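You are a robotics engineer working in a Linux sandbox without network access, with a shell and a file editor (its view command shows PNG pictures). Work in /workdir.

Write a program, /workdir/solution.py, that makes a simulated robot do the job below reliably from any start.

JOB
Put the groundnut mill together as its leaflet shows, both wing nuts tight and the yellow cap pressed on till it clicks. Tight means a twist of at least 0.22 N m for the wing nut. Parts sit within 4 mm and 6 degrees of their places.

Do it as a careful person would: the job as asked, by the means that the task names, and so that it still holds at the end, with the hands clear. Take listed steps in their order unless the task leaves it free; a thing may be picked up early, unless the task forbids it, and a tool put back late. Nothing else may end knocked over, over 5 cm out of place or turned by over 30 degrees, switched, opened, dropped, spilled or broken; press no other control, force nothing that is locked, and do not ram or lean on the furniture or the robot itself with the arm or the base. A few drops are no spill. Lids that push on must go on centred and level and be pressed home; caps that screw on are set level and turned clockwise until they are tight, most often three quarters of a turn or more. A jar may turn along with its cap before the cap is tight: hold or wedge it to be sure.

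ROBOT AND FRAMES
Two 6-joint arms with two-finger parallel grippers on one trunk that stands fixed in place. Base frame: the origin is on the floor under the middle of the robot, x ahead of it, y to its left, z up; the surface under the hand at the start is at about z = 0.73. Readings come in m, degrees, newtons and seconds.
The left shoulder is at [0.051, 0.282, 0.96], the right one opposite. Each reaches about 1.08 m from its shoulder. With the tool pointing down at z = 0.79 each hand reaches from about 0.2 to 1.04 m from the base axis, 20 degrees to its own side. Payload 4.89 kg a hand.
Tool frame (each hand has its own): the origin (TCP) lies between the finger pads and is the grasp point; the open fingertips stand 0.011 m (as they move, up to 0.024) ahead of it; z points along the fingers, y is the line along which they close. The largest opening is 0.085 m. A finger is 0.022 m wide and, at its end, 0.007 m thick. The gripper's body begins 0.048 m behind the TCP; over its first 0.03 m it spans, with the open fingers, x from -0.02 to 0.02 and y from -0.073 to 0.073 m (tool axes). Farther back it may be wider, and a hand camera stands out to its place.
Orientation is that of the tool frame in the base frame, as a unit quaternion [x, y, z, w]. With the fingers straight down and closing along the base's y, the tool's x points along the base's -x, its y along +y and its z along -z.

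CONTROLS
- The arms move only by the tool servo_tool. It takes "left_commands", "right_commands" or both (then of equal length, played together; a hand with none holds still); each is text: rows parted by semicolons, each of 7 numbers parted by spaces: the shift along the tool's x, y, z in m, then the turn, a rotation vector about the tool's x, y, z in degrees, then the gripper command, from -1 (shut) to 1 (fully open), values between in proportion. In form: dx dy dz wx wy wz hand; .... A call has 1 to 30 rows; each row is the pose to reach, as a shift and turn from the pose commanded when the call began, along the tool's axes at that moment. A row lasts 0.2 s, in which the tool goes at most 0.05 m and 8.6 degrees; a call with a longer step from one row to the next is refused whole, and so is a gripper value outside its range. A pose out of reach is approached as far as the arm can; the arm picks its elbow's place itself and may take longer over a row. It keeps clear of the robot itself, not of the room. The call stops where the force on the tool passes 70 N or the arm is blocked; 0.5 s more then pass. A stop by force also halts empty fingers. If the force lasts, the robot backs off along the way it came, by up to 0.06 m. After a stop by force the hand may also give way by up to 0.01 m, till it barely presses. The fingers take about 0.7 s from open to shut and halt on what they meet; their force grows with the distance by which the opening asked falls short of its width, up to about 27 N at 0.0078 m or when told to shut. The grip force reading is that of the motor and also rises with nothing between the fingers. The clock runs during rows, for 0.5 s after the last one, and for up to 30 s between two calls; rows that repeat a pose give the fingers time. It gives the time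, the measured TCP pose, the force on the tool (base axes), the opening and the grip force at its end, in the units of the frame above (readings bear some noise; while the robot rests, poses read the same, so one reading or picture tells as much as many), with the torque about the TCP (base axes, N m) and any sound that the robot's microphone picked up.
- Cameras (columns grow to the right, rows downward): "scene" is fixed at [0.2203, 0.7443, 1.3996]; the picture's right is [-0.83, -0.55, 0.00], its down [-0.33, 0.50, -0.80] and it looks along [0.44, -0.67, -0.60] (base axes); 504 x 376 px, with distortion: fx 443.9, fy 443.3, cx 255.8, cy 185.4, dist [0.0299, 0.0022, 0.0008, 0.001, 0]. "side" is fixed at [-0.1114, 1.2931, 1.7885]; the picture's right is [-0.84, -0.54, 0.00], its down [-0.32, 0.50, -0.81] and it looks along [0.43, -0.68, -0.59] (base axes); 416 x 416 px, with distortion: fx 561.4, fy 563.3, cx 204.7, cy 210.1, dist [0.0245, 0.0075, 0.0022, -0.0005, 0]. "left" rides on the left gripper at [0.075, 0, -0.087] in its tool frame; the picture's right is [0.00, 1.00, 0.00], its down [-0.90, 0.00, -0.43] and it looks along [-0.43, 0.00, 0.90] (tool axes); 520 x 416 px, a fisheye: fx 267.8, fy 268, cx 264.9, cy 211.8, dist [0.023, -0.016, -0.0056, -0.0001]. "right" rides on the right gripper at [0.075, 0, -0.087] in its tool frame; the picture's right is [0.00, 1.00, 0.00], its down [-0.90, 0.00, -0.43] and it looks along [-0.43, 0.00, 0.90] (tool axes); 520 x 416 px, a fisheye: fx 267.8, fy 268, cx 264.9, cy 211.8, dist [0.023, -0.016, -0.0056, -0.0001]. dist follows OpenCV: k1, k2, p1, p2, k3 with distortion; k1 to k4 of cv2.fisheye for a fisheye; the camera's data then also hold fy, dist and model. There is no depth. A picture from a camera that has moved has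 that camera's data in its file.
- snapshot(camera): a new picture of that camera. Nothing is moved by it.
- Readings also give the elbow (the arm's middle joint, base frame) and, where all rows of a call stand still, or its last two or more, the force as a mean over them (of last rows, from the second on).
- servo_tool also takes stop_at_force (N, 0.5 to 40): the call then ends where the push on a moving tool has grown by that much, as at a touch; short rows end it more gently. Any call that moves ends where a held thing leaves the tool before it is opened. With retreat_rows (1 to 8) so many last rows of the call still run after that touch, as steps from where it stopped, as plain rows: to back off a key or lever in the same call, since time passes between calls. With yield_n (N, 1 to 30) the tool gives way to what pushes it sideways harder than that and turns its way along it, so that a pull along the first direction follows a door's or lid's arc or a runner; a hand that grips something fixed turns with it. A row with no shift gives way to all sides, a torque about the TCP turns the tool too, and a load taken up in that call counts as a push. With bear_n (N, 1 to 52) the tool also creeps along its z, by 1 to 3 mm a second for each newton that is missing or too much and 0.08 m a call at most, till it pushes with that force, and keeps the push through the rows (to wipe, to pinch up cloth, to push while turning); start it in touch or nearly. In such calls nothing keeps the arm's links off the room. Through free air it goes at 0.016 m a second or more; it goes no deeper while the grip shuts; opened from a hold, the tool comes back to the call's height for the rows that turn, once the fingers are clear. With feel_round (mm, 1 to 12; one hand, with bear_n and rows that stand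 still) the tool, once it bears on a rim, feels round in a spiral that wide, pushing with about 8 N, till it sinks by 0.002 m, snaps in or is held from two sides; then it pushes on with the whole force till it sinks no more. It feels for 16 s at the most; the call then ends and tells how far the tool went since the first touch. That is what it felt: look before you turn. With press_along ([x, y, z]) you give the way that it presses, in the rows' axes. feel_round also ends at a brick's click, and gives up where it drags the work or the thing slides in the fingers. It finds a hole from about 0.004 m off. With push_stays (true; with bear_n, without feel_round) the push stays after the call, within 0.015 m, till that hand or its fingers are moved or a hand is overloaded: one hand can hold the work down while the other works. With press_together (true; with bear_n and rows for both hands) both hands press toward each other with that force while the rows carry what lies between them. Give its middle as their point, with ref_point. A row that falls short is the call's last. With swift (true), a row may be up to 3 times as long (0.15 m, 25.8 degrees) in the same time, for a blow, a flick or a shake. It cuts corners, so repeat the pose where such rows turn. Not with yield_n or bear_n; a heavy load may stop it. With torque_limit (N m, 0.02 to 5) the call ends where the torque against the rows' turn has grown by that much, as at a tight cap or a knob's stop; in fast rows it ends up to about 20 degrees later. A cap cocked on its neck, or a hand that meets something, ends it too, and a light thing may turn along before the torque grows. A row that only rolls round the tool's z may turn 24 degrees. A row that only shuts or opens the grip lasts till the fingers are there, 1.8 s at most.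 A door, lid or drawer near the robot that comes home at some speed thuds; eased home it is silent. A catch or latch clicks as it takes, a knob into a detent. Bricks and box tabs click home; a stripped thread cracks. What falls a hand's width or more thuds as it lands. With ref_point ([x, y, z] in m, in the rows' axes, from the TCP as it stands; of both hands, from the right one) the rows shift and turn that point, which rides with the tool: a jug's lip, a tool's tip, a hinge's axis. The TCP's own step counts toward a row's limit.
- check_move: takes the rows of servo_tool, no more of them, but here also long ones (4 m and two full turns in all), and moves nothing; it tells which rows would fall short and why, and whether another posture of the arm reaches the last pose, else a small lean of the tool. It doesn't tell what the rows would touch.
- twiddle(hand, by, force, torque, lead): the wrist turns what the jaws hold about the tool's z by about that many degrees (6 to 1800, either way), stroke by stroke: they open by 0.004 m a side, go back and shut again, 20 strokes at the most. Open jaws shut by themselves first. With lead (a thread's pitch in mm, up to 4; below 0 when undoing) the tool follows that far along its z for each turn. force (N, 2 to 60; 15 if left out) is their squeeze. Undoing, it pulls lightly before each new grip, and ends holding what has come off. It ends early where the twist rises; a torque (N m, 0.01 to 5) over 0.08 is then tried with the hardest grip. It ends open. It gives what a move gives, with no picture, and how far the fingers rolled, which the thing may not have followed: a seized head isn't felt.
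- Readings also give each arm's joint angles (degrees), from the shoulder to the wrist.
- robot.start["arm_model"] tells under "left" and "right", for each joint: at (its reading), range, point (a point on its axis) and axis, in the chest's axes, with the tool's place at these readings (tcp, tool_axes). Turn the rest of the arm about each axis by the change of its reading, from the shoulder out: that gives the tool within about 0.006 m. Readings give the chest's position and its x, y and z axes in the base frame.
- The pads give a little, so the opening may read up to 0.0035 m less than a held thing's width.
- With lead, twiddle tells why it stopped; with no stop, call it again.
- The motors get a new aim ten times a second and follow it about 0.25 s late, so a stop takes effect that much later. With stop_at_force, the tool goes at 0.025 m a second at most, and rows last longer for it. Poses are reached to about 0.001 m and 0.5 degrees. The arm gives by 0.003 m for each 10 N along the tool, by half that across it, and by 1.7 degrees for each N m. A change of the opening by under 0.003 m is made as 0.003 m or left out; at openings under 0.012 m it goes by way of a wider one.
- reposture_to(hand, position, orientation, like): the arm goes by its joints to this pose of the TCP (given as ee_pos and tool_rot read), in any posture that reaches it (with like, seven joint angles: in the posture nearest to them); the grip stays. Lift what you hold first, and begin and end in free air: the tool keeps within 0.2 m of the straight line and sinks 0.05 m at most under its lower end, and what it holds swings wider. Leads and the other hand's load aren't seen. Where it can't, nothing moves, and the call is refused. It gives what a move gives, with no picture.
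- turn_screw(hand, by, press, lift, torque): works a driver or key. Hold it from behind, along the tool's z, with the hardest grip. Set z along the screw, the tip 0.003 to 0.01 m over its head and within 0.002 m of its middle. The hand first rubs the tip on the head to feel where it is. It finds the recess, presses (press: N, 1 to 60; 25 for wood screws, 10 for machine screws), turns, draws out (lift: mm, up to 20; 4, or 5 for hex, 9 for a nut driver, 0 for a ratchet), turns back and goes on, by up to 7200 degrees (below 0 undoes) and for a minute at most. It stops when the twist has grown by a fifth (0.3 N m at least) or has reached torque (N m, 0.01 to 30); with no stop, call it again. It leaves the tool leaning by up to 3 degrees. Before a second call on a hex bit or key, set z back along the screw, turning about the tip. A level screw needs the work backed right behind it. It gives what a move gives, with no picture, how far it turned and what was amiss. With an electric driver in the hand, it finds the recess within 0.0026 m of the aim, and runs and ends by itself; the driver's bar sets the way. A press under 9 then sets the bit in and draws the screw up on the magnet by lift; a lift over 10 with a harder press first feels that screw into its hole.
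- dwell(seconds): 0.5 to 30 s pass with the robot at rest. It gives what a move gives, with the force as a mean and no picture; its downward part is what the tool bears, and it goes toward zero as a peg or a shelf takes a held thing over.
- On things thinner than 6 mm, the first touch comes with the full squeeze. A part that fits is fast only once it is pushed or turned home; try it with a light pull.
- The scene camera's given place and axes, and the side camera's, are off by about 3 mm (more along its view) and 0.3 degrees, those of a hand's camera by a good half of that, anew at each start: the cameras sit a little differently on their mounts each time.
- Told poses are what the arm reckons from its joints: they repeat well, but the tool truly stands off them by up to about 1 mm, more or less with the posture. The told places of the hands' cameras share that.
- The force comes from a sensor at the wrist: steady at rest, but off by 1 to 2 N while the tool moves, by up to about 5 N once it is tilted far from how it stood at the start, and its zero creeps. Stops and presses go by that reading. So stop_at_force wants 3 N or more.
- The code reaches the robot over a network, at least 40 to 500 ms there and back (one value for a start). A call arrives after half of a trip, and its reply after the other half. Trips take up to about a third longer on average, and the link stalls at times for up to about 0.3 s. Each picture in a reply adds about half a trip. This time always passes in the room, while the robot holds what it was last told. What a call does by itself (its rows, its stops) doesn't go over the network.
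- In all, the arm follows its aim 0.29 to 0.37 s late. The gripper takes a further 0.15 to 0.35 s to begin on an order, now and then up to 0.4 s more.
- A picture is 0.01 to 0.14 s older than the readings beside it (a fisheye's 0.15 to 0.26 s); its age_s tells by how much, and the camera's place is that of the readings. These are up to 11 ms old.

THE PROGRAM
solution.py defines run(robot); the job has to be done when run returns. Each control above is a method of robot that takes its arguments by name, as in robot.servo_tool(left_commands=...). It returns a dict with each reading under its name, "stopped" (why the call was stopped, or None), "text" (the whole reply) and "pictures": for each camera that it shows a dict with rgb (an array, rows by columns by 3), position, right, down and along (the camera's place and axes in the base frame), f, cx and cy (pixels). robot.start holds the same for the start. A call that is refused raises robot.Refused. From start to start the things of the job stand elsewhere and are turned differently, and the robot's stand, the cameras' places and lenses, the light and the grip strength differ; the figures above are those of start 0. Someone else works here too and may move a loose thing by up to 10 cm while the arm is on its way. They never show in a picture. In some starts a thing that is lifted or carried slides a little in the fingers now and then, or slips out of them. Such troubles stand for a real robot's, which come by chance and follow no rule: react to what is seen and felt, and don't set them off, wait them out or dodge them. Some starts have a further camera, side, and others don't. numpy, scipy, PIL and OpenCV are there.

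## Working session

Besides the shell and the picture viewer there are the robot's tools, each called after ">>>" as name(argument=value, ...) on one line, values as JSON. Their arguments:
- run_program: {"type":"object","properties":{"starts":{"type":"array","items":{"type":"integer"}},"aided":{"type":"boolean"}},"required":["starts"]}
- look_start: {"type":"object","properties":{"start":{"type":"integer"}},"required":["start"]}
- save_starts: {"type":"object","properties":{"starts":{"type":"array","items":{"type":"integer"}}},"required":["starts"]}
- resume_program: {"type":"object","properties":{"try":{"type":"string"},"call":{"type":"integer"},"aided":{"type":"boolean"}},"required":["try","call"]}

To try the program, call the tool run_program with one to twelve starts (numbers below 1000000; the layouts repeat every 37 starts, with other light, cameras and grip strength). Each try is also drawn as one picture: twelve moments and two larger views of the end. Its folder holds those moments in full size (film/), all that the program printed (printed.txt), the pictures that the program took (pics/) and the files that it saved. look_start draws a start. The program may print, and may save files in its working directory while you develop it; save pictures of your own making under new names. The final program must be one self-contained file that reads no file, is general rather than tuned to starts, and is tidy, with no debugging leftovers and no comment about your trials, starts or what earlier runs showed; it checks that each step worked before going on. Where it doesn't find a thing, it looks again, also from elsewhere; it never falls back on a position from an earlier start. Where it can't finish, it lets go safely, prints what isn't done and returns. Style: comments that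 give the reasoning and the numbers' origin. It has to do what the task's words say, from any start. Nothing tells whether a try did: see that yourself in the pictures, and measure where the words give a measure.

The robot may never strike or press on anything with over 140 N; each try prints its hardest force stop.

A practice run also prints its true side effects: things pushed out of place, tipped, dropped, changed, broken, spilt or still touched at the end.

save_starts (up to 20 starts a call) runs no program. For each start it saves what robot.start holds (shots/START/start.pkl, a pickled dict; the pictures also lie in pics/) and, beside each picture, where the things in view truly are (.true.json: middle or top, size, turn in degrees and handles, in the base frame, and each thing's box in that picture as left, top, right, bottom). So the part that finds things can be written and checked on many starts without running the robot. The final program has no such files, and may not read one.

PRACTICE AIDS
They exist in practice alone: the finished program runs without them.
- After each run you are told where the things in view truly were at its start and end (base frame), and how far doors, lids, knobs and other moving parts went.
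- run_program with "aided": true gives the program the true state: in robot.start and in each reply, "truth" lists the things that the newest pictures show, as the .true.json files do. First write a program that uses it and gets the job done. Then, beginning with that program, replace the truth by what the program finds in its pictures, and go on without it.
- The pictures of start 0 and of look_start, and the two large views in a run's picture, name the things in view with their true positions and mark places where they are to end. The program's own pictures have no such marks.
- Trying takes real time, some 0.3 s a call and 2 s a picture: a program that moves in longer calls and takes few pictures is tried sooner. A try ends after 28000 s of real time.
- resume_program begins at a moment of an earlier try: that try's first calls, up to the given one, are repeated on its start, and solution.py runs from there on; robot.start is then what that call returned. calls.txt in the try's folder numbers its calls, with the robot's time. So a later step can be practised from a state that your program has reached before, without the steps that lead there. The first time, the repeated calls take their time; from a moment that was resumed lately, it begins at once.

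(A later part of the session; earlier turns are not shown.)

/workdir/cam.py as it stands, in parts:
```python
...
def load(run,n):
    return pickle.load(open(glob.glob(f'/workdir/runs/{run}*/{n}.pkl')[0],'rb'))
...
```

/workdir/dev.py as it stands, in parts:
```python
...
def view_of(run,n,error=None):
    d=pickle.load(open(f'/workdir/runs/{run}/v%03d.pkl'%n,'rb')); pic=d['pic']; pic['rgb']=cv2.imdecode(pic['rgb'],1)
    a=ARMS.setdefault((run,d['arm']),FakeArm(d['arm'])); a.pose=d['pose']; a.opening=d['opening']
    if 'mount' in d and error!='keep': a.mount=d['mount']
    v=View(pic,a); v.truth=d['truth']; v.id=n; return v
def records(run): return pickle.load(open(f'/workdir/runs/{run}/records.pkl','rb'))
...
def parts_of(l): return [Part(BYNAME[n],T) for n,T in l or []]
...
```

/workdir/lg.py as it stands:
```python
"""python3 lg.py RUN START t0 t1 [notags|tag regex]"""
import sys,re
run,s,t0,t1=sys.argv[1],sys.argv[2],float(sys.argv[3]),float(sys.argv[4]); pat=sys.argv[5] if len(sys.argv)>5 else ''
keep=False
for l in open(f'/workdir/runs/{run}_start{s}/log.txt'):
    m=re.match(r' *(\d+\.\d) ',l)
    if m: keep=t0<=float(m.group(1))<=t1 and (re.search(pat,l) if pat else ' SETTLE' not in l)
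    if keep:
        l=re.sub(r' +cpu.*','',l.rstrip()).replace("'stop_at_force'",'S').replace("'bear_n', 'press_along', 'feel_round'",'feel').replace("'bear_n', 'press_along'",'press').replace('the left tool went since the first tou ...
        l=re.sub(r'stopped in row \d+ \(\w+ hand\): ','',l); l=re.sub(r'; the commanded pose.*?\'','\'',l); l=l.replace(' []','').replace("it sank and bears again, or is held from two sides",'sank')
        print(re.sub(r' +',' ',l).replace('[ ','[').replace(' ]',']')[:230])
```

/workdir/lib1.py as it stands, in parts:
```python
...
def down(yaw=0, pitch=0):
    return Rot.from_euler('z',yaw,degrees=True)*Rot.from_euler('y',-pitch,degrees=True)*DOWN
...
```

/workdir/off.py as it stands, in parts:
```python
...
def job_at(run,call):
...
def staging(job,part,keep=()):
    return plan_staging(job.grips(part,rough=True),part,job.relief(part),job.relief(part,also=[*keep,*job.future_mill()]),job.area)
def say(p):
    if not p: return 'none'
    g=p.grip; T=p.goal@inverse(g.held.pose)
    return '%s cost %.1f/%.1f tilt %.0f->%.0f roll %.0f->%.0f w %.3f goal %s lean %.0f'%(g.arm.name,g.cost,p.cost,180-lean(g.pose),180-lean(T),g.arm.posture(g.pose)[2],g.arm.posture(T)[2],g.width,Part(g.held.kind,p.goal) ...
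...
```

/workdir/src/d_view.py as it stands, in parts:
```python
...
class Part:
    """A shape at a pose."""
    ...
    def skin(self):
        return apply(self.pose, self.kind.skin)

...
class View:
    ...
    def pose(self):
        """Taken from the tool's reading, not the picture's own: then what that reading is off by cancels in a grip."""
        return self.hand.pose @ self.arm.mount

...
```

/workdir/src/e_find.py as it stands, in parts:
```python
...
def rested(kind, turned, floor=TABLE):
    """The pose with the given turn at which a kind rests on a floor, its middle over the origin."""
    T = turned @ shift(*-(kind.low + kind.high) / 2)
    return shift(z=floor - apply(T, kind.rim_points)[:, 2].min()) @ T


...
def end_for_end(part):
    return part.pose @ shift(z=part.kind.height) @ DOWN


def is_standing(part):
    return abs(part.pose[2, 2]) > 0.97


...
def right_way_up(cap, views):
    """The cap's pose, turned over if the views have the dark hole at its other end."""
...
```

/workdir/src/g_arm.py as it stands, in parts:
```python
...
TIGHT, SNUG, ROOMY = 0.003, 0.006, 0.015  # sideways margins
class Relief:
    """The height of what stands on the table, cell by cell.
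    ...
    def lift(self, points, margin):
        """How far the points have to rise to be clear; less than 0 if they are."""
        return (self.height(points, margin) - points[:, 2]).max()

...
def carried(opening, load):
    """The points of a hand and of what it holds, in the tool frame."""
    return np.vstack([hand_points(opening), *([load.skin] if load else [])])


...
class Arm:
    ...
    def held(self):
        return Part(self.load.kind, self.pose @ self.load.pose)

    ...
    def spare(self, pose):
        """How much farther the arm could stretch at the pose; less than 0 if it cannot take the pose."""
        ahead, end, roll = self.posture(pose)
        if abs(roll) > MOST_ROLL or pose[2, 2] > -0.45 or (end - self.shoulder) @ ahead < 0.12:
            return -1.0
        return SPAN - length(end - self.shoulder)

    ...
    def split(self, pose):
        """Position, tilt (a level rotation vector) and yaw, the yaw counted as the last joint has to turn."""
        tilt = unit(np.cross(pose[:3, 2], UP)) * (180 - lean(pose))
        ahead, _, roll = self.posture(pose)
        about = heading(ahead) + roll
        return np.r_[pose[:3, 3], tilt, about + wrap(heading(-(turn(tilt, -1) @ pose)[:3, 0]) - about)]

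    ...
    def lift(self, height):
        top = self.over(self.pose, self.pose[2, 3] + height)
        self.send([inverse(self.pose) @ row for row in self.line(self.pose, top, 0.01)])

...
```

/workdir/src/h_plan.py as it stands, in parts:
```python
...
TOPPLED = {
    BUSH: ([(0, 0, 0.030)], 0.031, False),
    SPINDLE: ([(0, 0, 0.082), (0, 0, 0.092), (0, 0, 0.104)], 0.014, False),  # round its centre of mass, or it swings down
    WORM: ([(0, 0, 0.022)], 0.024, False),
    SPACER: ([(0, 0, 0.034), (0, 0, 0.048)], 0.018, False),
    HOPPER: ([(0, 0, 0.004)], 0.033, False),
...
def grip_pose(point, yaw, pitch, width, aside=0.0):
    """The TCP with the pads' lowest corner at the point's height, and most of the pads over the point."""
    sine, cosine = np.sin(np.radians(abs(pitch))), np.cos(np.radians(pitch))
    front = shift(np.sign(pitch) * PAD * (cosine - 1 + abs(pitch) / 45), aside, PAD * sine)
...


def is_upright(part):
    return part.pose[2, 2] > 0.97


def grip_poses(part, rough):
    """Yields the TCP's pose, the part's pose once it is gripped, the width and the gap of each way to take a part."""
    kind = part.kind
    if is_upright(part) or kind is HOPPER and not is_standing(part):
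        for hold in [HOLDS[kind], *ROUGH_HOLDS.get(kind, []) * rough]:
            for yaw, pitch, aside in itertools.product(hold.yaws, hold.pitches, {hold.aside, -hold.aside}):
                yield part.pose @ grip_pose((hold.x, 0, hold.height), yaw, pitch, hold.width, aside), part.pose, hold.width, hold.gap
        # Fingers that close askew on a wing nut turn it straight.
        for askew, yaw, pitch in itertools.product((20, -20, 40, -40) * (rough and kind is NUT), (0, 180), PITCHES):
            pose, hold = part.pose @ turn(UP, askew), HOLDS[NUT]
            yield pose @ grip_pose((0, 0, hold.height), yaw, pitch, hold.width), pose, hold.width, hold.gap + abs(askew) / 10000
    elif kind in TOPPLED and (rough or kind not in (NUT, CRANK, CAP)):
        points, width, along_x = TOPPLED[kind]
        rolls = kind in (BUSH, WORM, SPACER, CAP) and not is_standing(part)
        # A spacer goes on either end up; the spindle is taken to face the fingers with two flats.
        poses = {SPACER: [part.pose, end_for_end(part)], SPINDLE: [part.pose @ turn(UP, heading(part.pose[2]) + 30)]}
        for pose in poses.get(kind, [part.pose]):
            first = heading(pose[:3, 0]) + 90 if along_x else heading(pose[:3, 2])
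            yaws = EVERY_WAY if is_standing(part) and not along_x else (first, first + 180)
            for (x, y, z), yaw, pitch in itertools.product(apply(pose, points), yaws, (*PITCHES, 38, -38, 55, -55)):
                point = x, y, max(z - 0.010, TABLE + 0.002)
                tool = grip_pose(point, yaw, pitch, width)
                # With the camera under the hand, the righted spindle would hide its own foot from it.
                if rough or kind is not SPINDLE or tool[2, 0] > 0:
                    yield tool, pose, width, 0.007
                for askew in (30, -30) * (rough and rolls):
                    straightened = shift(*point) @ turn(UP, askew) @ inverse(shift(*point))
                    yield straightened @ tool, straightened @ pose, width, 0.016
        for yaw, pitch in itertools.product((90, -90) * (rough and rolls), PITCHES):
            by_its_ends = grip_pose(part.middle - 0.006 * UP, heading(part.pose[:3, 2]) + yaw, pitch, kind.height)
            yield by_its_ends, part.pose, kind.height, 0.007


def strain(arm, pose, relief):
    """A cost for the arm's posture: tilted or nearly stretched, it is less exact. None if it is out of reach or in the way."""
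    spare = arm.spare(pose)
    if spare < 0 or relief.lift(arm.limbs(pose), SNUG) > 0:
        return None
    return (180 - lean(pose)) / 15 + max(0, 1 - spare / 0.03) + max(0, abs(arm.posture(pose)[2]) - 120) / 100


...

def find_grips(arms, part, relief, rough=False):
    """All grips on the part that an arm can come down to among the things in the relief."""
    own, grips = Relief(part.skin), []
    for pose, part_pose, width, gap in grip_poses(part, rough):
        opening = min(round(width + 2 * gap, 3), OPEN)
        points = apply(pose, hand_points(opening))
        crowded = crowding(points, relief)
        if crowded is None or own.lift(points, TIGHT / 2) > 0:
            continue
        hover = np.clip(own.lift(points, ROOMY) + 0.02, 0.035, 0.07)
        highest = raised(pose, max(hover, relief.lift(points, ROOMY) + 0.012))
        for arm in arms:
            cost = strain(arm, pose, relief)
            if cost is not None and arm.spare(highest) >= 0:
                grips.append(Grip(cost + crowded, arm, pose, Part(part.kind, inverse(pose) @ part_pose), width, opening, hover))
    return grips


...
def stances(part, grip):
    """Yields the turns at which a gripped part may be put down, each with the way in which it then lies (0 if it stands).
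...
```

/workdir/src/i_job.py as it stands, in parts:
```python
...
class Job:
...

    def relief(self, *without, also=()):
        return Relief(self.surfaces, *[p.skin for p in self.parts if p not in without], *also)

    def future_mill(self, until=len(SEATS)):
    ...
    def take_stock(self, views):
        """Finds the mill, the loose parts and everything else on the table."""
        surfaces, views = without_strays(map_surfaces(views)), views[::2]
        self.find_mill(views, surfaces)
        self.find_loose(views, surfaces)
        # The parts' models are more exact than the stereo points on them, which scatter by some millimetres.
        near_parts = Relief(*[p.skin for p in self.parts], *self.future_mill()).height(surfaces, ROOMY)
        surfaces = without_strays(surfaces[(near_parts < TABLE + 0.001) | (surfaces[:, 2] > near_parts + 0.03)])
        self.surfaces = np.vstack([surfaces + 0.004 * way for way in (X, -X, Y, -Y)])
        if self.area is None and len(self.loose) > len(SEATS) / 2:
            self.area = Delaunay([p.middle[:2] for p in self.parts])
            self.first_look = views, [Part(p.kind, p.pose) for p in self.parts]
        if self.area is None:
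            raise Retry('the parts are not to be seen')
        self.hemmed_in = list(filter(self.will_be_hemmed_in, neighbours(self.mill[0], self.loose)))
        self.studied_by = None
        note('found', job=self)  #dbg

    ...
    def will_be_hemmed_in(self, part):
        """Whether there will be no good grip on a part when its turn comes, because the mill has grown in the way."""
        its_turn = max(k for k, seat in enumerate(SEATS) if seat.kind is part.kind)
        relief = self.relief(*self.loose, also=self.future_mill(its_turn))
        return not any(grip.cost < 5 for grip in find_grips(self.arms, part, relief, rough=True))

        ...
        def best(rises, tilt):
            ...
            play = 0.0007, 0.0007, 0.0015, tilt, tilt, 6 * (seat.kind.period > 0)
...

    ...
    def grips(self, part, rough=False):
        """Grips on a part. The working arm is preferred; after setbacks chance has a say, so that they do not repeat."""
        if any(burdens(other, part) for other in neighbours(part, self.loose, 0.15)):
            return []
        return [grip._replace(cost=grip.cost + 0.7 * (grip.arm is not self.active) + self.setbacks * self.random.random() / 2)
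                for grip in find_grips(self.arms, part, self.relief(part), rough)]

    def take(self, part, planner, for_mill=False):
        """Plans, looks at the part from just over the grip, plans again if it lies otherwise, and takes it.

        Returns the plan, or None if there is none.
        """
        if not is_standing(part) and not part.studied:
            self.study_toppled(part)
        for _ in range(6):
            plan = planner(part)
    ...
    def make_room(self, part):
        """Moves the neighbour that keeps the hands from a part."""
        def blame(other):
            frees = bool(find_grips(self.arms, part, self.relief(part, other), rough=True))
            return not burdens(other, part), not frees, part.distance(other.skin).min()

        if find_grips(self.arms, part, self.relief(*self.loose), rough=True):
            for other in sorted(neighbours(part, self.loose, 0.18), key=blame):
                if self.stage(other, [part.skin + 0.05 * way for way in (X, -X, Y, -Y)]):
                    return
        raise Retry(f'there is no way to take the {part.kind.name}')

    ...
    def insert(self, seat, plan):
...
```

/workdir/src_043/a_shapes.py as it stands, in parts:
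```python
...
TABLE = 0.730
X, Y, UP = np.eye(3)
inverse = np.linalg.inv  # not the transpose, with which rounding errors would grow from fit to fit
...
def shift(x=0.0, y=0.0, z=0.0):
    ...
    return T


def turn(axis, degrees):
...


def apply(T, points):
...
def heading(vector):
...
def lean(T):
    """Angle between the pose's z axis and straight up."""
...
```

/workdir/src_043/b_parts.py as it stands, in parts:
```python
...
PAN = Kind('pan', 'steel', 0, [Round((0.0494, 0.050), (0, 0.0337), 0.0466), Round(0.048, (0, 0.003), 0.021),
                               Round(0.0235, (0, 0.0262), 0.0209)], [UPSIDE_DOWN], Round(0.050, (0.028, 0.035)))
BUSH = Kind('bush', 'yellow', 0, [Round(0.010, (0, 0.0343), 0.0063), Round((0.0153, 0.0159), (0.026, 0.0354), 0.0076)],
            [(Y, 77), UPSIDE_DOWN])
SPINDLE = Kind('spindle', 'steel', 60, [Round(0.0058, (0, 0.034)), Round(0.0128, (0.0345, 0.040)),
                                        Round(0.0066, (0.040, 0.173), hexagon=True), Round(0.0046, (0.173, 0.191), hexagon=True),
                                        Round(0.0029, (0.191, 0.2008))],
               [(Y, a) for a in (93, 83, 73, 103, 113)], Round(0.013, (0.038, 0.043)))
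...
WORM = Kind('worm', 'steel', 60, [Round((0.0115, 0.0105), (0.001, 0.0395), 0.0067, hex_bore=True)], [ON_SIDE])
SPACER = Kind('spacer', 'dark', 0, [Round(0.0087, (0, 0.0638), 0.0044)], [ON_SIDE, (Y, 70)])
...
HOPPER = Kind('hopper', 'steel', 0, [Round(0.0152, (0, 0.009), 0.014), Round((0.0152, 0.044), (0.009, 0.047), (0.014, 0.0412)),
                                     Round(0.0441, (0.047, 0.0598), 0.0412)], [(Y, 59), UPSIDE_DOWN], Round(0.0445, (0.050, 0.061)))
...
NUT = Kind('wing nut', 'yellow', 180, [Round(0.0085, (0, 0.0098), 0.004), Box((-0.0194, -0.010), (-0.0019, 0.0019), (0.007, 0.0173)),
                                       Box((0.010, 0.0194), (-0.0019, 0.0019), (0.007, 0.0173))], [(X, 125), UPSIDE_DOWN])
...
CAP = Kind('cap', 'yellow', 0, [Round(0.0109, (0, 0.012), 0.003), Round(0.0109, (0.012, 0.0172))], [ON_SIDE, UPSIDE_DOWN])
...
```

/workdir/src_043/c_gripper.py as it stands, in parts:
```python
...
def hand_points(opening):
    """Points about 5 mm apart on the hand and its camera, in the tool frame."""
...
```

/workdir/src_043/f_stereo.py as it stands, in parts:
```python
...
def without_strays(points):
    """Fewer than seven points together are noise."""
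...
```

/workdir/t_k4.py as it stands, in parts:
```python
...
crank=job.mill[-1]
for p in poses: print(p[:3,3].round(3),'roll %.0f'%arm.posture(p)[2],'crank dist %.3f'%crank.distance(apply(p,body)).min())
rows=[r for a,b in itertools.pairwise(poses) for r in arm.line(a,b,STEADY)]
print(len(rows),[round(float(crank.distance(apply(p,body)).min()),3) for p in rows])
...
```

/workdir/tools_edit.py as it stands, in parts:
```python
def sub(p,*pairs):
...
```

```bash
cd /workdir && cat > t_p2.py <<'E'
from off import *
job=job_at('043_start423',53); S,L=pickle.load(open('/tmp/j423.pkl','rb')); job.surfaces=S[:len(S)//4]-0.004*X; job.loose=parts_of(L)
sp=[p for p in job.loose if p.kind is SPACER and not is_standing(p)][0]
sp.pose=shift(0.8192,-0.2478)@rested(SPACER,turn(UP,118)@turn(Y,90))
r=job.relief(sp); own=Relief(sp.skin); rng=np.random.default_rng(0); good=[]
for _ in range(20000):
    z,dy,pitch,side,op,h=rng.uniform((0.045,-40,-45,-0.004,0.024,0.002),(0.066,40,45,0.004,0.036,0.006)); op=round(op,3)
    x,y,zz=apply(sp.pose,(0,0,z)); T=grip_pose((x,y,TABLE+h),heading(sp.pose[:3,2])+dy,pitch,0.018,side)
    P=apply(T,hand_points(op))
    if own.lift(P,TIGHT/2)>0: continue
    for m in (0.003,0.0015):
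        if r.lift(P,m)<-0.0005: good.append((m,z,dy,pitch,side,op,h)); break
g=np.array(good)
for m in (0.003,0.0015):
    k=g[g[:,0]==m]; print(m,len(k)); 
    if len(k): print(np.percentile(k[:,1:],[0,25,50,75,100],axis=0))
E
python3 t_p2.py; grep -n "post spacer" runs/043_start423/printed.txt | head -3; python3 - <<'E'
import sys; sys.path.insert(0,'/workdir')
from dev import *
for n in (17,19,21,23):
    v=view_of('043_start423',n)
    for t in v.truth:
        if t['name']=='post spacer' and t['tilt']>5: print(n,t)
E
```

```text
0.003 87
[[  0.0546 -34.2549 -28.1427  -0.004    0.025    0.0022]
 [  0.0581 -28.1925 -14.8997  -0.003    0.03     0.0034]
 [  0.0599 -23.8029  -9.9734  -0.0019   0.032    0.0043]
 [  0.0614 -18.3133  -3.9046  -0.0009   0.034    0.0051]
 [  0.0643  -7.1018   1.8566   0.0034   0.036    0.006 ]]
0.0015 172
[[  0.0508 -34.9252 -43.2878  -0.004    0.024    0.002 ]
 [  0.0562 -22.2325 -21.6701  -0.0023   0.029    0.003 ]
 [  0.0587 -17.5457 -15.9111  -0.0012   0.031    0.0041]
 [  0.0614 -12.5884  -6.1951   0.0002   0.034    0.005 ]
 [  0.0659   9.0036   5.1582   0.0039   0.036    0.006 ]]
17 {'name': 'post spacer', 'centre': [0.819, -0.248, 0.739], 'size': [0.018, 0.018, 0.064], 'yaw': 28.0, 'tilt': 90, 'foot_top_z': [0.726, 0.751]}
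19 {'name': 'post spacer', 'centre': [0.819, -0.248, 0.739], 'size': [0.018, 0.018, 0.064], 'yaw': 28.0, 'tilt': 90, 'foot_top_z': [0.726, 0.751]}
21 {'name': 'post spacer', 'centre': [0.819, -0.248, 0.739], 'size': [0.018, 0.018, 0.064], 'yaw': 28.0, 'tilt': 90, 'foot_top_z': [0.726, 0.751]}
23 {'name': 'post spacer', 'centre': [0.819, -0.248, 0.739], 'size': [0.018, 0.018, 0.064], 'yaw': 28.0, 'tilt': 90, 'foot_top_z': [0.726, 0.751]}
```

```bash
cd /workdir && cat > e1.py <<'E'
from tools_edit import sub
sub('h_plan.py',
("""        poses = {SPACER: [part.pose, end_for_end(part)], SPINDLE: [part.pose @ turn(UP, heading(part.pose[2]) + 30)]}
        for pose in poses.get(kind, [part.pose]):
""","""        poses = {SPACER: [part.pose, end_for_end(part)], SPINDLE: [part.pose @ turn(UP, heading(part.pose[2]) + 30)]}
        for pose in poses.get(kind, [part.pose]):
"""),
("""                for askew in (30, -30) * (rough and rolls):
                    straightened = shift(*point) @ turn(UP, askew) @ inverse(shift(*point))
                    yield straightened @ tool, straightened @ pose, width, 0.016
""","""                for swing in (swung(point, 30), swung(point, -30)) * (rough and rolls):
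                    yield swing @ tool, swing @ pose, width, 0.016
            # A spacer that has rolled in between other things is taken near the end that sticks out.
            end = *apply(pose, 0.060 * UP)[:2], TABLE + 0.004
            for askew, yaw, pitch in itertools.product(range(-25, 26, 10)[:6 * (rough and rolls and kind is SPACER)], yaws, (0, 10, -10, 20, -20)):
                yield swung(end, askew) @ grip_pose(end, yaw, pitch, width), swung(end, askew) @ pose, width, 0.007
"""),
("""def is_upright(part):""","""def swung(point, degrees):
    \"\"\"The turn about the upright through a point, as when fingers that close askew turn a part straight.\"\"\"
    return shift(*point) @ turn(UP, degrees) @ inverse(shift(*point))


def is_upright(part):"""),
("""        hover = np.clip(own""","""        crowded += 20 * (1 - abs(part_pose[:3, 2] @ part.pose[:3, 2]))  # a part that is turned straight may push something
        hover = np.clip(own"""),
)
sub('i_job.py',
("""    def relief(self, *without, also=()):
        return Relief(self.surfaces, *[p.skin for p in self.parts if p not in without], *also)
""","""    def relief(self, *without, also=(), scatter=0.004):
        \"\"\"All that stands on the table. Stereo points are sparse and scatter, so they are widened.\"\"\"
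        surfaces = [self.surfaces + scatter * way for way in (X, -X, Y, -Y)]
        return Relief(*surfaces, *[p.skin for p in self.parts if p not in without], *also)
"""),
("""        surfaces = without_strays(surfaces[(near_parts < TABLE + 0.001) | (surfaces[:, 2] > near_parts + 0.03)])
        self.surfaces = np.vstack([surfaces + 0.004 * way for way in (X, -X, Y, -Y)])
""","""        self.surfaces = without_strays(surfaces[(near_parts < TABLE + 0.001) | (surfaces[:, 2] > near_parts + 0.03)])
"""),
("""        return [grip._replace(cost=grip.cost + 0.7 * (grip.arm is not self.active) + self.setbacks * self.random.random() / 2)
                for grip in find_grips(self.arms, part, self.relief(part), rough)]
""","""        grips = find_grips(self.arms, part, self.relief(part), rough)
        if rough and not grips:
            grips = find_grips(self.arms, part, self.relief(part, scatter=0), rough)  # the hand comes down by touch
        return [grip._replace(cost=grip.cost + 0.7 * (grip.arm is not self.active) + self.setbacks * self.random.random() / 2) for grip in grips]
"""),
("""        if find_grips(self.arms, part, self.relief(*self.loose), rough=True):""","""        if find_grips(self.arms, part, self.relief(*self.loose, scatter=0), rough=True):"""),
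)
E
python3 e1.py && cat > t_p.py <<'E'
from off import *
job=job_at('043_start423',53); S,L=pickle.load(open('/tmp/j423.pkl','rb')); job.surfaces=S[:len(S)//4]-0.004*X; job.loose=parts_of(L)
sp=[p for p in job.loose if p.kind is SPACER and not is_standing(p)][0]
for dx,dy,a in ((0,0,0),(0.001,0,0),(-0.001,0,0),(0,0.001,2),(0,-0.001,-2),(0,0.002,0),(0,-0.002,0)):
    sp.pose=shift(0.8192+dx,-0.2478+dy)@rested(SPACER,turn(UP,118+a)@turn(Y,90))
    t=time.time(); G=job.grips(sp,True)
    print(len(G),[(round(g.cost,1),round(180-lean(g.pose)),round(np.degrees(np.arccos(min(1,abs((g.pose@g.held.pose)[:3,2]@sp.pose[:3,2])))))) for g in G][:8],'%.1f'%(time.time()-t),say(staging(job,sp)))
E
python3 t_p.py
```

```text
0 [] 0.4 none
2 [(np.float64(4.4), 0, 25), (np.float64(4.4), 0, 25)] 0.4 right cost 4.4/18.3 tilt 0->0 roll -92->16 w 0.018 goal [ 0.72   -0.115   0.7387] lean 90
0 [] 0.4 none
2 [(np.float64(4.4), 0, 25), (np.float64(4.4), 0, 25)] 0.4 right cost 4.4/18.3 tilt 0->0 roll -90->16 w 0.018 goal [ 0.72   -0.115   0.7387] lean 90
0 [] 0.4 none
0 [] 0.4 none
0 [] 0.4 none
```

```bash
cd /workdir && cat > e1.py <<'E'
from tools_edit import sub
sub('h_plan.py',
("""            # A spacer that has rolled in between other things is taken near the end that sticks out.
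            end = *apply(pose, 0.060 * UP)[:2], TABLE + 0.004
            for askew, yaw, pitch in itertools.product(range(-25, 26, 10)[:6 * (rough and rolls and kind is SPACER)], yaws, (0, 10, -10, 20, -20)):
                yield swung(end, askew) @ grip_pose(end, yaw, pitch, width), swung(end, askew) @ pose, width, 0.007
""",""),
("""def grip_poses(part, rough):""","""def grip_poses(part, rough=True):"""),
("""def strain(arm, pose, relief):""","""def end_grip_poses(part):
    \"\"\"Like grip_poses, for a spacer or worm that has rolled in between other things: many tries near its two ends.\"\"\"
    if part.kind in (SPACER, WORM) and not is_standing(part):
        width, tries = TOPPLED[part.kind][1], np.random.default_rng(0).uniform(-1, 1, (400, 4)) * (0.003, 0.003, 30, 25)
        for pose, yaw, (along, aside, askew, pitch) in itertools.product((part.pose, end_for_end(part)), (0, 180), tries):
            point = *apply(pose, (part.kind.height - 0.004 + along) * UP)[:2], TABLE + 0.004
            move = shift(*aside * np.cross(pose[:3, 2], UP)) @ swung(point, askew)
            yield move @ grip_pose(point, heading(pose[:3, 2]) + yaw, pitch, width), move @ pose, width, 0.007


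def strain(arm, pose, relief):"""),
("""def find_grips(arms, part, relief, rough=False):
    \"\"\"All grips on the part that an arm can come down to among the things in the relief.\"\"\"""","""def find_grips(arms, part, relief, poses):
    \"\"\"Those of the ways to take a part that an arm can come down to among the things in the relief.\"\"\""""),
("in grip_poses(part, rough):\n        opening","in poses:\n        opening"),
)
sub('i_job.py',
("find_grips(self.arms, part, relief, rough=True))","find_grips(self.arms, part, relief, grip_poses(part)))"),
("""        grips = find_grips(self.arms, part, self.relief(part), rough)
        if rough and not grips:
            grips = find_grips(self.arms, part, self.relief(part, scatter=0), rough)  # the hand comes down by touch
""","""        grips = find_grips(self.arms, part, self.relief(part), grip_poses(part, rough))
        if rough and not grips:
            grips = self.tight_grips(part, part)
"""),
("""    def take(self, part, planner""","""    def tight_grips(self, part, *without):
        \"\"\"The last resort: grips with little to spare, to which the hand has to feel its way down.\"\"\"
        return find_grips(self.arms, part, self.relief(*without, scatter=0), [*grip_poses(part), *end_grip_poses(part)])

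    def take(self, part, planner"""),
("self.relief(part, other), rough=True))","self.relief(part, other), grip_poses(part)))"),
("""        if find_grips(self.arms, part, self.relief(*self.loose, scatter=0), rough=True):""","""        if self.tight_grips(part, *self.loose):"""),
)
E
python3 e1.py && grep -n "find_grips" src/*.py && python3 t_p.py
```

```text
src/h_plan.py:139:def find_grips(arms, part, relief, poses):
src/i_job.py:142:        return not any(grip.cost < 5 for grip in find_grips(self.arms, part, relief, grip_poses(part)))
src/i_job.py:272:        grips = find_grips(self.arms, part, self.relief(part), grip_poses(part, rough))
src/i_job.py:279:        return find_grips(self.arms, part, self.relief(*without, scatter=0), [*grip_poses(part), *end_grip_poses(part)])
src/i_job.py:380:            frees = bool(find_grips(self.arms, part, self.relief(part, other), grip_poses(part)))
5 [(np.float64(4.7), 5, 25), (np.float64(4.7), 2, 26), (np.float64(4.6), 4, 24), (np.float64(4.6), 4, 25), (np.float64(4.7), 2, 26)] 1.1 right cost 4.6/18.1 tilt 4->4 roll -93->42 w 0.018 goal [ 0.735  -0.1     0.7387] lean 90
5 [(np.float64(4.7), 5, 25), (np.float64(4.7), 2, 26), (np.float64(4.6), 4, 24), (np.float64(4.6), 4, 25), (np.float64(4.7), 2, 26)] 1.1 right cost 4.6/18.1 tilt 4->4 roll -93->42 w 0.018 goal [ 0.735  -0.1     0.7387] lean 90
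4 [(np.float64(4.7), 2, 26), (np.float64(4.6), 4, 24), (np.float64(4.6), 4, 25), (np.float64(4.7), 2, 26)] 1.0 right cost 4.6/18.1 tilt 4->4 roll -93->42 w 0.018 goal [ 0.735  -0.1     0.7387] lean 90
3 [(np.float64(4.9), 0, 28), (np.float64(4.6), 4, 24), (np.float64(4.9), 0, 28)] 1.0 right cost 4.6/18.1 tilt 4->4 roll -91->42 w 0.018 goal [ 0.735  -0.1     0.7387] lean 90
5 [(np.float64(4.7), 5, 25), (np.float64(4.7), 2, 26), (np.float64(4.6), 4, 24), (np.float64(4.6), 4, 25), (np.float64(4.7), 2, 26)] 1.1 right cost 4.6/18.1 tilt 4->4 roll -95->42 w 0.018 goal [ 0.735  -0.1     0.7387] lean 90
2 [(np.float64(4.9), 0, 28), (np.float64(4.9), 0, 28)] 1.1 right cost 4.9/18.1 tilt 0->0 roll -95->41 w 0.018 goal [ 0.735  -0.1     0.7387] lean 90
5 [(np.float64(4.9), 0, 28), (np.float64(4.6), 4, 24), (np.float64(4.6), 4, 25), (np.float64(4.7), 2, 26), (np.float64(4.9), 0, 28)] 1.1 right cost 4.6/18.1 tilt 4->4 roll -92->42 w 0.018 goal [ 0.735  -0.1     0.7387] lean 90
```

```bash
cd /workdir && python3 lg.py 043 429 1500 3000 "TOPPLED|REFIT cap|RETRY|STEP|PLAN cap|SEATED|LOAD" | cut -c1-220 | head -50; cat > t_cap.py <<'E'
from dev import *
import glob
n=0; out=[]
for d in sorted(glob.glob('/workdir/runs/04[13]*')):
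    run=d.split('/')[-1]
    try: R=records(run)
    except Exception: continue
    for r in R:
        if r['part'] and r['part'][0]=='cap' and r['tag'] in('refit','toppled') and r['part'][1][2,3]<0.8 and r['support']>0.2:
            V=[view_of(run,i) for i in r['views']]; cap=Part(CAP,r['part'][1])
            T=right_way_up(cap,V)
            print(run,r['tag'],r['views'],'lean %.0f -> %.0f'%(lean(cap.pose),lean(T)),'sup %.2f'%r['support'])
E
python3 t_cap.py
```

```text
1528.5 STEP 666 advance 13 wing nut
1578.5 LOAD wing nut [0.7641 0.1328 0.9336] sup 0.49 moved [-0.7 0.2 0.4] rot [0. 0.4 0.1] ERR [1.1 -0.2 -0.4] yaw 0.1 tilt 0/0.3 why 0.51 [179]
1596.4 SEATED wing nut [0.7627 0.1333 0.9128] sup 0.53 moved [0.8 -0.1 -0.4] rot [0. 0. 0.2] ERR [0.7 -0.7 -0.2] yaw -0.1 tilt 0/0.0 colour 0.5748 [180, 181]
1596.4 STEP 692 advance 13 wing nut
1782.2 SEATED wing nut [0.7626 0.1333 0.9046] sup 0.53 moved [0.8 0.3 -8.5] rot [0. 0. 45.3] ERR [0.6 -0.7 -1.4] yaw -0.8 tilt 0/0.0 colour 0.4681 [182, 183]
1782.2 STEP 772 advance 14 crank
1807.8 LOAD crank [0.7561 0.0229 0.991] sup 0.52 moved [0. -0. -0.8] rot [0. 0.4 0.1] ERR [-0.9 -0.1 1.] yaw -0.6 tilt 0/0.6 why 0.52 [185]
1833.1 SEATED crank [0.7572 0.0217 0.954] sup 0.41 moved [0. -0.1 1.] rot [0. 0. 0.1] ERR [0.2 0.7 2.] yaw -0.1 tilt 3/0.0 colour 0.9026 [186, 187]
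1833.1 SEATED crank [0.7558 0.0205 0.9536] sup 0.43 moved [-1.3 -1.3 0.6] rot [2.7 -3. -0.2] ERR [-1.2 -0.5 1.6] yaw -0.4 tilt 3/4.1 colour 0.9134 [186, 187]
1833.1 STEP 795 advance 15 cap
1833.1 PLAN cap [0.4673 0.0399 0.7386] left cost 0.0/0.0 tilt 0->0 roll -106->-106 rise 0.000 goal [0.7595 0.0635 0.946]
1843.6 REFIT cap [0.4681 0.0405 0.7386] sup 0.62 moved [0.8 0.6 0.] rot [0. 0. 0.] [188]
1861.8 RETRY why the cap slipped out of the fingers
1861.8 STEP 805 recover 15 cap
1946.2 STEP 857 advance 15 cap
1946.2 PLAN cap [0.8031 -0.0082 0.7506] right cost 2.8/4.8 tilt 30->30 roll 111->102 rise 0.000 goal [0.7588 0.0646 0.946]
1961.9 PLAN cap [0.8031 -0.0082 0.7506] right cost 2.9/4.9 tilt 30->30 roll 111->101 rise 0.000 goal [0.7595 0.0643 0.946]
1969.8 REFIT cap [0.8011 -0.0065 0.7506] sup 0.49 moved [-2. 1.8 0.] rot [0. 0. 0.] [215]
1985.3 LOAD cap [0.7603 0.0642 0.9712] sup 0.58 moved [-0.5 -0.1 -1.8] rot [-0. -0.3 0.] why 0.59 [216]
2032.9 LOAD cap [0.7608 0.0626 0.9686] sup 0.58 moved [0.2 -0. -0.5] rot [-0. -0.6 0.] why 0.58 [217]
2080.7 LOAD cap [0.7595 0.064 0.9683] sup 0.56 moved [0.1 0.1 -0.3] rot [-0. -0.1 0.] why 0.56 [218]
2128.7 LOAD cap [0.7586 0.0618 0.9682] sup 0.57 moved [0.1 -0. -0.1] rot [-0. -0.1 0.] why 0.58 [219]
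2176.6 RETRY why the cap does not go in
2176.6 STEP 915 recover 15 cap
2209.4 SEATED cap [0.759 0.066 0.9511] sup 0.14 moved [-0.7 1.9 -3.5] rot [0. 0. 0.] colour 0.0 [220, 221]
2209.4 SEATED cap [0.7597 0.0652 0.9619] sup 0.12 moved [-0.1 1.1 7.3] rot [1.2 2.2 -0.] colour 0.0 [220, 221]
2291.3 STEP 978 advance 15 cap
2291.3 PLAN cap [0.8011 -0.0065 0.7506] right cost 5.6/7.6 tilt 30->30 roll 111->101 rise 0.000 goal [0.7594 0.0641 0.946]
2316.2 PLAN cap [0.8011 -0.0065 0.7506] right cost 4.9/6.9 tilt 30->30 roll 111->101 rise 0.000 goal [0.7595 0.064 0.946]
2336.1 REFIT cap [0.8002 -0.0058 0.7506] sup 0.48 moved [-1. 0.6 0.] rot [0. 0. 0.] [248]
2351.6 LOAD cap [0.76 0.0634 0.9705] sup 0.57 moved [-0.3 0. -1.6] rot [-0. -0.4 0.] why 0.59 [249]
2399.7 LOAD cap [0.76 0.0625 0.9692] sup 0.60 moved [0.5 0. -0.9] rot [-0. -0.7 0.] why 0.60 [250]
2447.5 LOAD cap [0.7583 0.0629 0.9687] sup 0.59 moved [0.1 -0. -0.4] rot [-0. -0.4 0.] why 0.59 [251]
2495.2 LOAD cap [0.7589 0.0635 0.9686] sup 0.58 moved [0. 0. 0.] rot [-0. 0. 0.] why 0.59 [252]
2542.8 RETRY why the cap does not go in
2542.8 STEP 1042 recover 15 cap
2577.7 SEATED cap [0.76 0.0652 0.9542] sup 0.12 moved [0.3 0.6 -0.4] rot [0. 0. 0.] colour 0.0 [253, 254]
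2577.7 SEATED cap [0.7598 0.0659 0.9622] sup 0.13 moved [0.1 1.3 7.6] rot [1.3 1.8 -0.] colour 0.0 [253, 254]
2660.2 STEP 1107 advance 15 cap
2660.2 RETRY why there is no way to take the cap
2660.2 STEP 1107 recover 15 cap
2747.5 STEP 1158 advance 15 cap
2747.5 PLAN cap [0.8002 -0.0058 0.7506] right cost 6.1/8.1 tilt 30->30 roll 111->101 rise 0.000 goal [0.7587 0.0638 0.946]
2761.7 PLAN cap [0.8002 -0.0058 0.7506] right cost 5.8/7.9 tilt 30->30 roll 111->101 rise 0.000 goal [0.7598 0.0646 0.946]
2776.8 REFIT cap [0.7992 -0.0048 0.7506] sup 0.47 moved [-1. 1. 0.] rot [0. 0. 0.] [305]
2792.2 LOAD cap [0.7601 0.0642 0.9709] sup 0.58 moved [0.1 -0.1 -1.9] rot [-0. -0.6 0.] why 0.59 [306]
2840.0 LOAD cap [0.76 0.0628 0.9684] sup 0.59 moved [0.1 0. -0.3] rot [-0. -0.3 0.] why 0.60 [307]
2888.0 LOAD cap [0.7594 0.0631 0.9685] sup 0.58 moved [0.2 0. -0.3] rot [-0. -0.1 0.] why 0.59 [308]
2935.6 LOAD cap [0.76 0.063 0.9686] sup 0.58 moved [0.1 0. -0.2] rot [-0. -0.2 0.] why 0.58 [309]
2983.4 RETRY why the cap does not go in
041_start408 refit [141] lean 0 -> 0 sup 0.67
041_start408 refit [171] lean 0 -> 0 sup 0.67
041_start410 refit [124] lean 0 -> 0 sup 0.55
041_start411 refit [135] lean 0 -> 0 sup 0.47
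041_start413 refit [103] lean 0 -> 0 sup 0.53
041_start416 refit [129] lean 0 -> 0 sup 0.72
041_start419 refit [96] lean 0 -> 0 sup 0.65
041_start420 refit [95] lean 0 -> 0 sup 0.53
041_start422 refit [102] lean 0 -> 0 sup 0.62
043_start424 refit [126] lean 0 -> 0 sup 0.65
043_start425 refit [154] lean 0 -> 0 sup 0.60
043_start428 refit [129] lean 0 -> 0 sup 0.63
043_start429 refit [188] lean 0 -> 0 sup 0.62
043_start429 refit [215] lean 0 -> 180 sup 0.49
043_start429 refit [248] lean 0 -> 180 sup 0.48
043_start429 refit [305] lean 0 -> 180 sup 0.47
043_start429 refit [338] lean 0 -> 180 sup 0.49
```

```bash
cd /workdir && python3 build.py resume 043_start429 805
```

```text
2314 lines
```

>>> resume_program(try="runs/043_start429", call=805, aided=true)

```text
start 429: the program ran to its end; ended at 2489 s after 361 calls; force stops 0; side effects: none; picture: runs/044_start429/film.png
truly, at the start (base frame, m): mill base middle [0.758, 0.067, 0.823], turned 89.0 degrees; paste pan middle [0.776, 0.351, 0.747], turned 93.0 degrees; spindle bush middle [0.84, 0.243, 0.748], turned 70.0 degrees; mill spindle middle [0.801, -0.119, 0.843], turned -94.0 degrees; grinding burr middle [0.529, 0.332, 0.737], turned -8.0 degrees; feed worm middle [0.586, 0.166, 0.75], turned -14.0 degrees; post spacer middle [0.725, -0.133, 0.762], turned -83.0 degrees; post spacer middle [0.506, -0.048, 0.762], turned 6.0 degrees; post spacer middle [0.604, -0.213, 0.762], turned 148.0 degrees; post spacer middle [0.721, -0.211, 0.762], turned -80.0 degrees; grinding plate middle [0.602, 0.044, 0.736], turned -79.0 degrees; mill hopper middle [0.65, 0.303, 0.76], turned 107.0 degrees; mill bridge middle [0.474, 0.201, 0.736], turned 84.0 degrees; mill crank middle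 [0.588, -0.119, 0.759], turned -96.0 degrees; wing nut middle [0.53, -0.146, 0.739], turned -100.0 degrees; wing nut middle [0.85, 0.025, 0.739], turned 118.0 degrees
truly, at the end (base frame, m): mill base middle [0.759, 0.066, 0.823], turned 88.0 degrees; paste pan middle [0.759, 0.065, 0.761], turned 73.0 degrees; spindle bush middle [0.759, 0.065, 0.767], turned 52.0 degrees; mill spindle middle [0.76, 0.065, 0.852], turned -93.0 degrees; grinding burr middle [0.76, 0.066, 0.799], turned -32.0 degrees; feed worm middle [0.759, 0.065, 0.826], turned -33.0 degrees; post spacer middle [0.756, -0.003, 0.853], turned -50.0 degrees; post spacer middle [0.763, 0.133, 0.776], turned 20.0 degrees; post spacer middle [0.757, -0.002, 0.776], turned 159.0 degrees; post spacer middle [0.763, 0.133, 0.853], turned -52.0 degrees; grinding plate middle [0.76, 0.065, 0.814], turned -92.0 degrees; mill hopper middle [0.759, 0.065, 0.841], turned 92.0 degrees; mill bridge middle [0.76, 0.065, 0.891], turned 88.0 degrees; mill crank middle [0.757, 0.022, 0.952], turned -93.0 degrees; wing nut middle [0.757, -0.002, 0.906], turned -110.0 degrees; wing nut middle [0.762, 0.134, 0.906], turned 134.0 degrees
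Trying again: there is no way to take the cap.
Trying again: there is no way to take the cap.
Trying again: there is no way to take the cap.
Trying again: there is no way to put the cap in.
Trying again: there is no way to take the cap.
Trying again: there is no way to take the cap.
Trying again: there is no way to take the cap.
Not done, because there is no way to take the cap. Still to mount: cap
```

```bash
cd /workdir && python3 lg.py 044 429 0 3000 "cap|RETRY|STEP" | cut -c1-220 | head -40; python3 t_a.py 043_start429:215,248 >/dev/null
```

```text
1861.8 STEP 805 recover 15 cap
1947.3 STEP 857 advance 15 cap
1947.3 RETRY why there is no way to take the cap
1947.3 STEP 857 recover 15 cap
2038.5 STEP 909 advance 15 cap
2038.5 RETRY why there is no way to take the cap
2038.5 STEP 909 recover 15 cap
2125.7 STEP 960 advance 15 cap
2125.7 RETRY why there is no way to take the cap
2125.7 STEP 960 recover 15 cap
2212.8 STEP 1011 advance 15 cap
2212.8 RETRY why there is no way to put the cap in
2212.8 STEP 1011 recover 15 cap
2299.8 STEP 1062 advance 15 cap
2299.8 RETRY why there is no way to take the cap
2299.8 STEP 1062 recover 15 cap
2386.5 STEP 1113 advance 15 cap
2386.5 RETRY why there is no way to take the cap
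2386.5 STEP 1113 recover 15 cap
2474.4 STEP 1164 advance 15 cap
2474.4 RETRY why there is no way to take the cap
```

View /workdir/v/a.png

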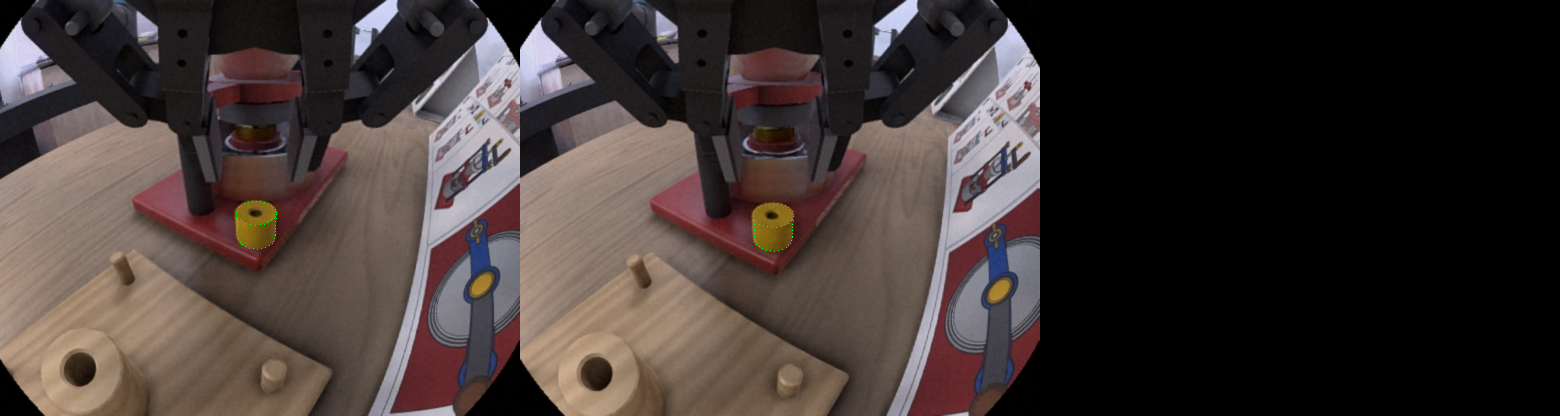

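```bash
cd /workdir && grep -A22 "FOUND" runs/044_start429/log.txt | grep "cap" | head
```

```text
          cap [ 0.8028 -0.0082  0.7506] lean 180 
          hemmed [('cap', array([ 0.803, -0.008,  0.751]))]  cpu 9
1947.3 STEP 857 advance 15 cap
1947.3 RETRY  why there is no way to take the cap  cpu 10
1947.3 STEP 857 recover 15 cap
          cap [ 0.8028 -0.0082  0.7506] lean 180 
          hemmed [('cap', array([ 0.803, -0.008,  0.751]))]  cpu 15
2038.5 STEP 909 advance 15 cap
2038.5 RETRY  why there is no way to take the cap  cpu 16
2038.5 STEP 909 recover 15 cap
```

```bash
cd /workdir && cat > e1.py <<'E'
from tools_edit import sub
sub('h_plan.py',
("""        points, width, along_x = TOPPLED[kind]
""","""        points, width, along_x = TOPPLED[kind]
        floor = max(TABLE, part.skin[:, 2].min())
"""),
("max(z - 0.010, TABLE + 0.002)","max(z - 0.010, floor + 0.002)"),
)
E
python3 e1.py && cat > t_p3.py <<'E'
from off import *
job=job_at('044_start429',857)
cap=[p for p in job.loose if p.kind is CAP][0]
G=job.grips(cap,True); print(len(G),[(g.arm.name[0],round(float(g.cost),1),round(180-lean(g.pose))) for g in G][:12]); print(say(staging(job,cap)))
for kind in (CAP,NUT,BUSH,PAN,HOPPER):
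    for xy in ((0.6,0.1),(0.65,-0.15),(0.8,0.25),(0.5,0.2)):
        p=Part(kind,shift(*xy)@rested(kind,turn(UP,40)@turn(Y,180))); job.loose=[p]
        t=time.time(); print(kind.name,xy,len(job.grips(p,True)),say(staging(job,p)),'%.1f'%(time.time()-t))
E
python3 t_p3.py
```

```text
4 [('r', 4.9, 30), ('r', 5.1, 38), ('r', 4.6, 30), ('r', 5.4, 38)]
none
cap (0.6, 0.1) 343 none 1.7
cap (0.65, -0.15) 272 none 1.6
cap (0.8, 0.25) 133 none 1.6
cap (0.5, 0.2) 412 none 1.8
wing nut (0.6, 0.1) 28 none 0.9
wing nut (0.65, -0.15) 26 none 0.8
wing nut (0.8, 0.25) 16 none 0.5
wing nut (0.5, 0.2) 40 none 1.3
bush (0.6, 0.1) 343 none 1.7
bush (0.65, -0.15) 272 none 1.6
bush (0.8, 0.25) 135 left cost 2.9/18.3 tilt 30->60 roll 3->20 w 0.031 goal [0.75   0.26   0.7459] lean 90 1.9
bush (0.5, 0.2) 412 none 1.7
pan (0.6, 0.1) 0 none 0.1
pan (0.65, -0.15) 0 none 0.1
pan (0.8, 0.25) 0 none 0.1
pan (0.5, 0.2) 0 none 0.1
hopper (0.6, 0.1) 390 none 1.7
hopper (0.65, -0.15) 348 none 1.7
hopper (0.8, 0.25) 170 left cost 3.3/18.1 tilt 38->52 roll -42->-12 w 0.033 goal [0.795  0.26   0.7741] lean 90 1.9
hopper (0.5, 0.2) 452 none 1.8
```

```bash
cd /workdir && cat > t_p4.py <<'E'
from off import *
job=job_at('044_start429',857)
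cap=[p for p in job.loose if p.kind is CAP][0]
def why(part,G):
  for g in G:
    arm=g.arm; body=carried(g.opening,g.held); best={}
    for turned,way in stances(part,g):
        goal=shift(0.7,0.2*arm.side-0.1*0)@rested(part.kind,turned); tool=goal@inverse(g.held.pose)
        low=apply(tool,hand_points(g.opening))[:,2].min()-TABLE
        k=(round(lean(goal)),round(180-lean(tool)),round(low*1e3,1))
        best[k]=best.get(k,0)+(arm.spare(tool)>=0)
    print(part.kind.name,'tilt',round(180-lean(g.pose)),{k:int(v) for k,v in best.items() if k[1]<70})
why(cap,job.grips(cap,True))
for kind in (CAP,NUT,BUSH,HOPPER):
    p=Part(kind,shift(0.6,0.1)@rested(kind,turn(UP,40)@turn(Y,180))); job.loose=[p]
    G={round(180-lean(g.pose))*np.sign(g.pose[2,0]):g for g in job.grips(p,True) if lean(g.pose)<152}
    why(p,G.values())
E
python3 t_p4.py
```

```text
cap tilt 30 {(90, 60, np.float64(-4.0)): 6}
cap tilt 38 {(75, 67, np.float64(-5.0)): 0, (90, 52, np.float64(-4.1)): 7}
cap tilt 30 {(90, 60, np.float64(-27.9)): 6}
cap tilt 38 {(75, 67, np.float64(-43.6)): 0, (90, 52, np.float64(-9.3)): 6}
cap tilt 30 {(90, 60, np.float64(-4.0)): 6}
cap tilt 45 {(75, 60, np.float64(-4.1)): 6, (90, 45, np.float64(-3.9)): 8}
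cap tilt 38 {(75, 67, np.float64(-4.9)): 0, (90, 52, np.float64(-4.1)): 7}
cap tilt 30 {(90, 60, np.float64(-27.9)): 6}
cap tilt 38 {(75, 67, np.float64(-43.6)): 0, (90, 52, np.float64(-9.3)): 6}
cap tilt 45 {(75, 60, np.float64(-28.0)): 7, (90, 45, np.float64(-3.9)): 7}
cap tilt 55 {(75, 50, np.float64(-4.6)): 7, (90, 35, np.float64(-3.3)): 7}
wing nut tilt 30 {(90, 60, np.float64(-5.8)): 5}
wing nut tilt 30 {(90, 60, np.float64(-31.0)): 6}
wing nut tilt 45 {(75, 60, np.float64(-5.8)): 5, (90, 45, np.float64(-5.5)): 8}
wing nut tilt 38 {(75, 67, np.float64(-7.8)): 0, (90, 52, np.float64(-5.8)): 7}
wing nut tilt 45 {(75, 60, np.float64(-31.0)): 6, (90, 45, np.float64(-5.5)): 7}
wing nut tilt 38 {(75, 67, np.float64(-46.5)): 0, (90, 52, np.float64(-12.6)): 7}
wing nut tilt 55 {(75, 50, np.float64(-7.8)): 7, (90, 35, np.float64(-4.8)): 7}
bush tilt 30 {(90, 60, np.float64(1.3)): 7}
bush tilt 45 {(75, 60, np.float64(0.1)): 7, (90, 45, np.float64(1.5)): 8}
bush tilt 38 {(75, 67, np.float64(-1.3)): 0, (90, 52, np.float64(1.3)): 8}
bush tilt 30 {(90, 60, np.float64(-23.2)): 6}
bush tilt 38 {(75, 67, np.float64(-40.0)): 0, (90, 52, np.float64(-4.7)): 6}
bush tilt 45 {(75, 60, np.float64(-24.4)): 7, (90, 45, np.float64(1.5)): 7}
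bush tilt 55 {(75, 50, np.float64(-1.1)): 7, (90, 35, np.float64(2.2)): 7}
hopper tilt 30 {(90, 60, np.float64(29.6)): 6}
hopper tilt 30 {(90, 60, np.float64(5.0)): 6}
hopper tilt 45 {(75, 60, np.float64(12.6)): 6, (90, 45, np.float64(29.8)): 8}
hopper tilt 38 {(75, 67, np.float64(11.0)): 0, (90, 52, np.float64(29.6)): 7}
hopper tilt 55 {(75, 50, np.float64(12.7)): 7, (90, 35, np.float64(30.5)): 8}
hopper tilt 38 {(75, 67, np.float64(-27.6)): 0, (90, 52, np.float64(23.4)): 6}
hopper tilt 45 {(75, 60, np.float64(-12.1)): 6, (90, 45, np.float64(29.8)): 8}
hopper tilt 55 {(75, 50, np.float64(11.2)): 7, (90, 35, np.float64(30.5)): 7}
```

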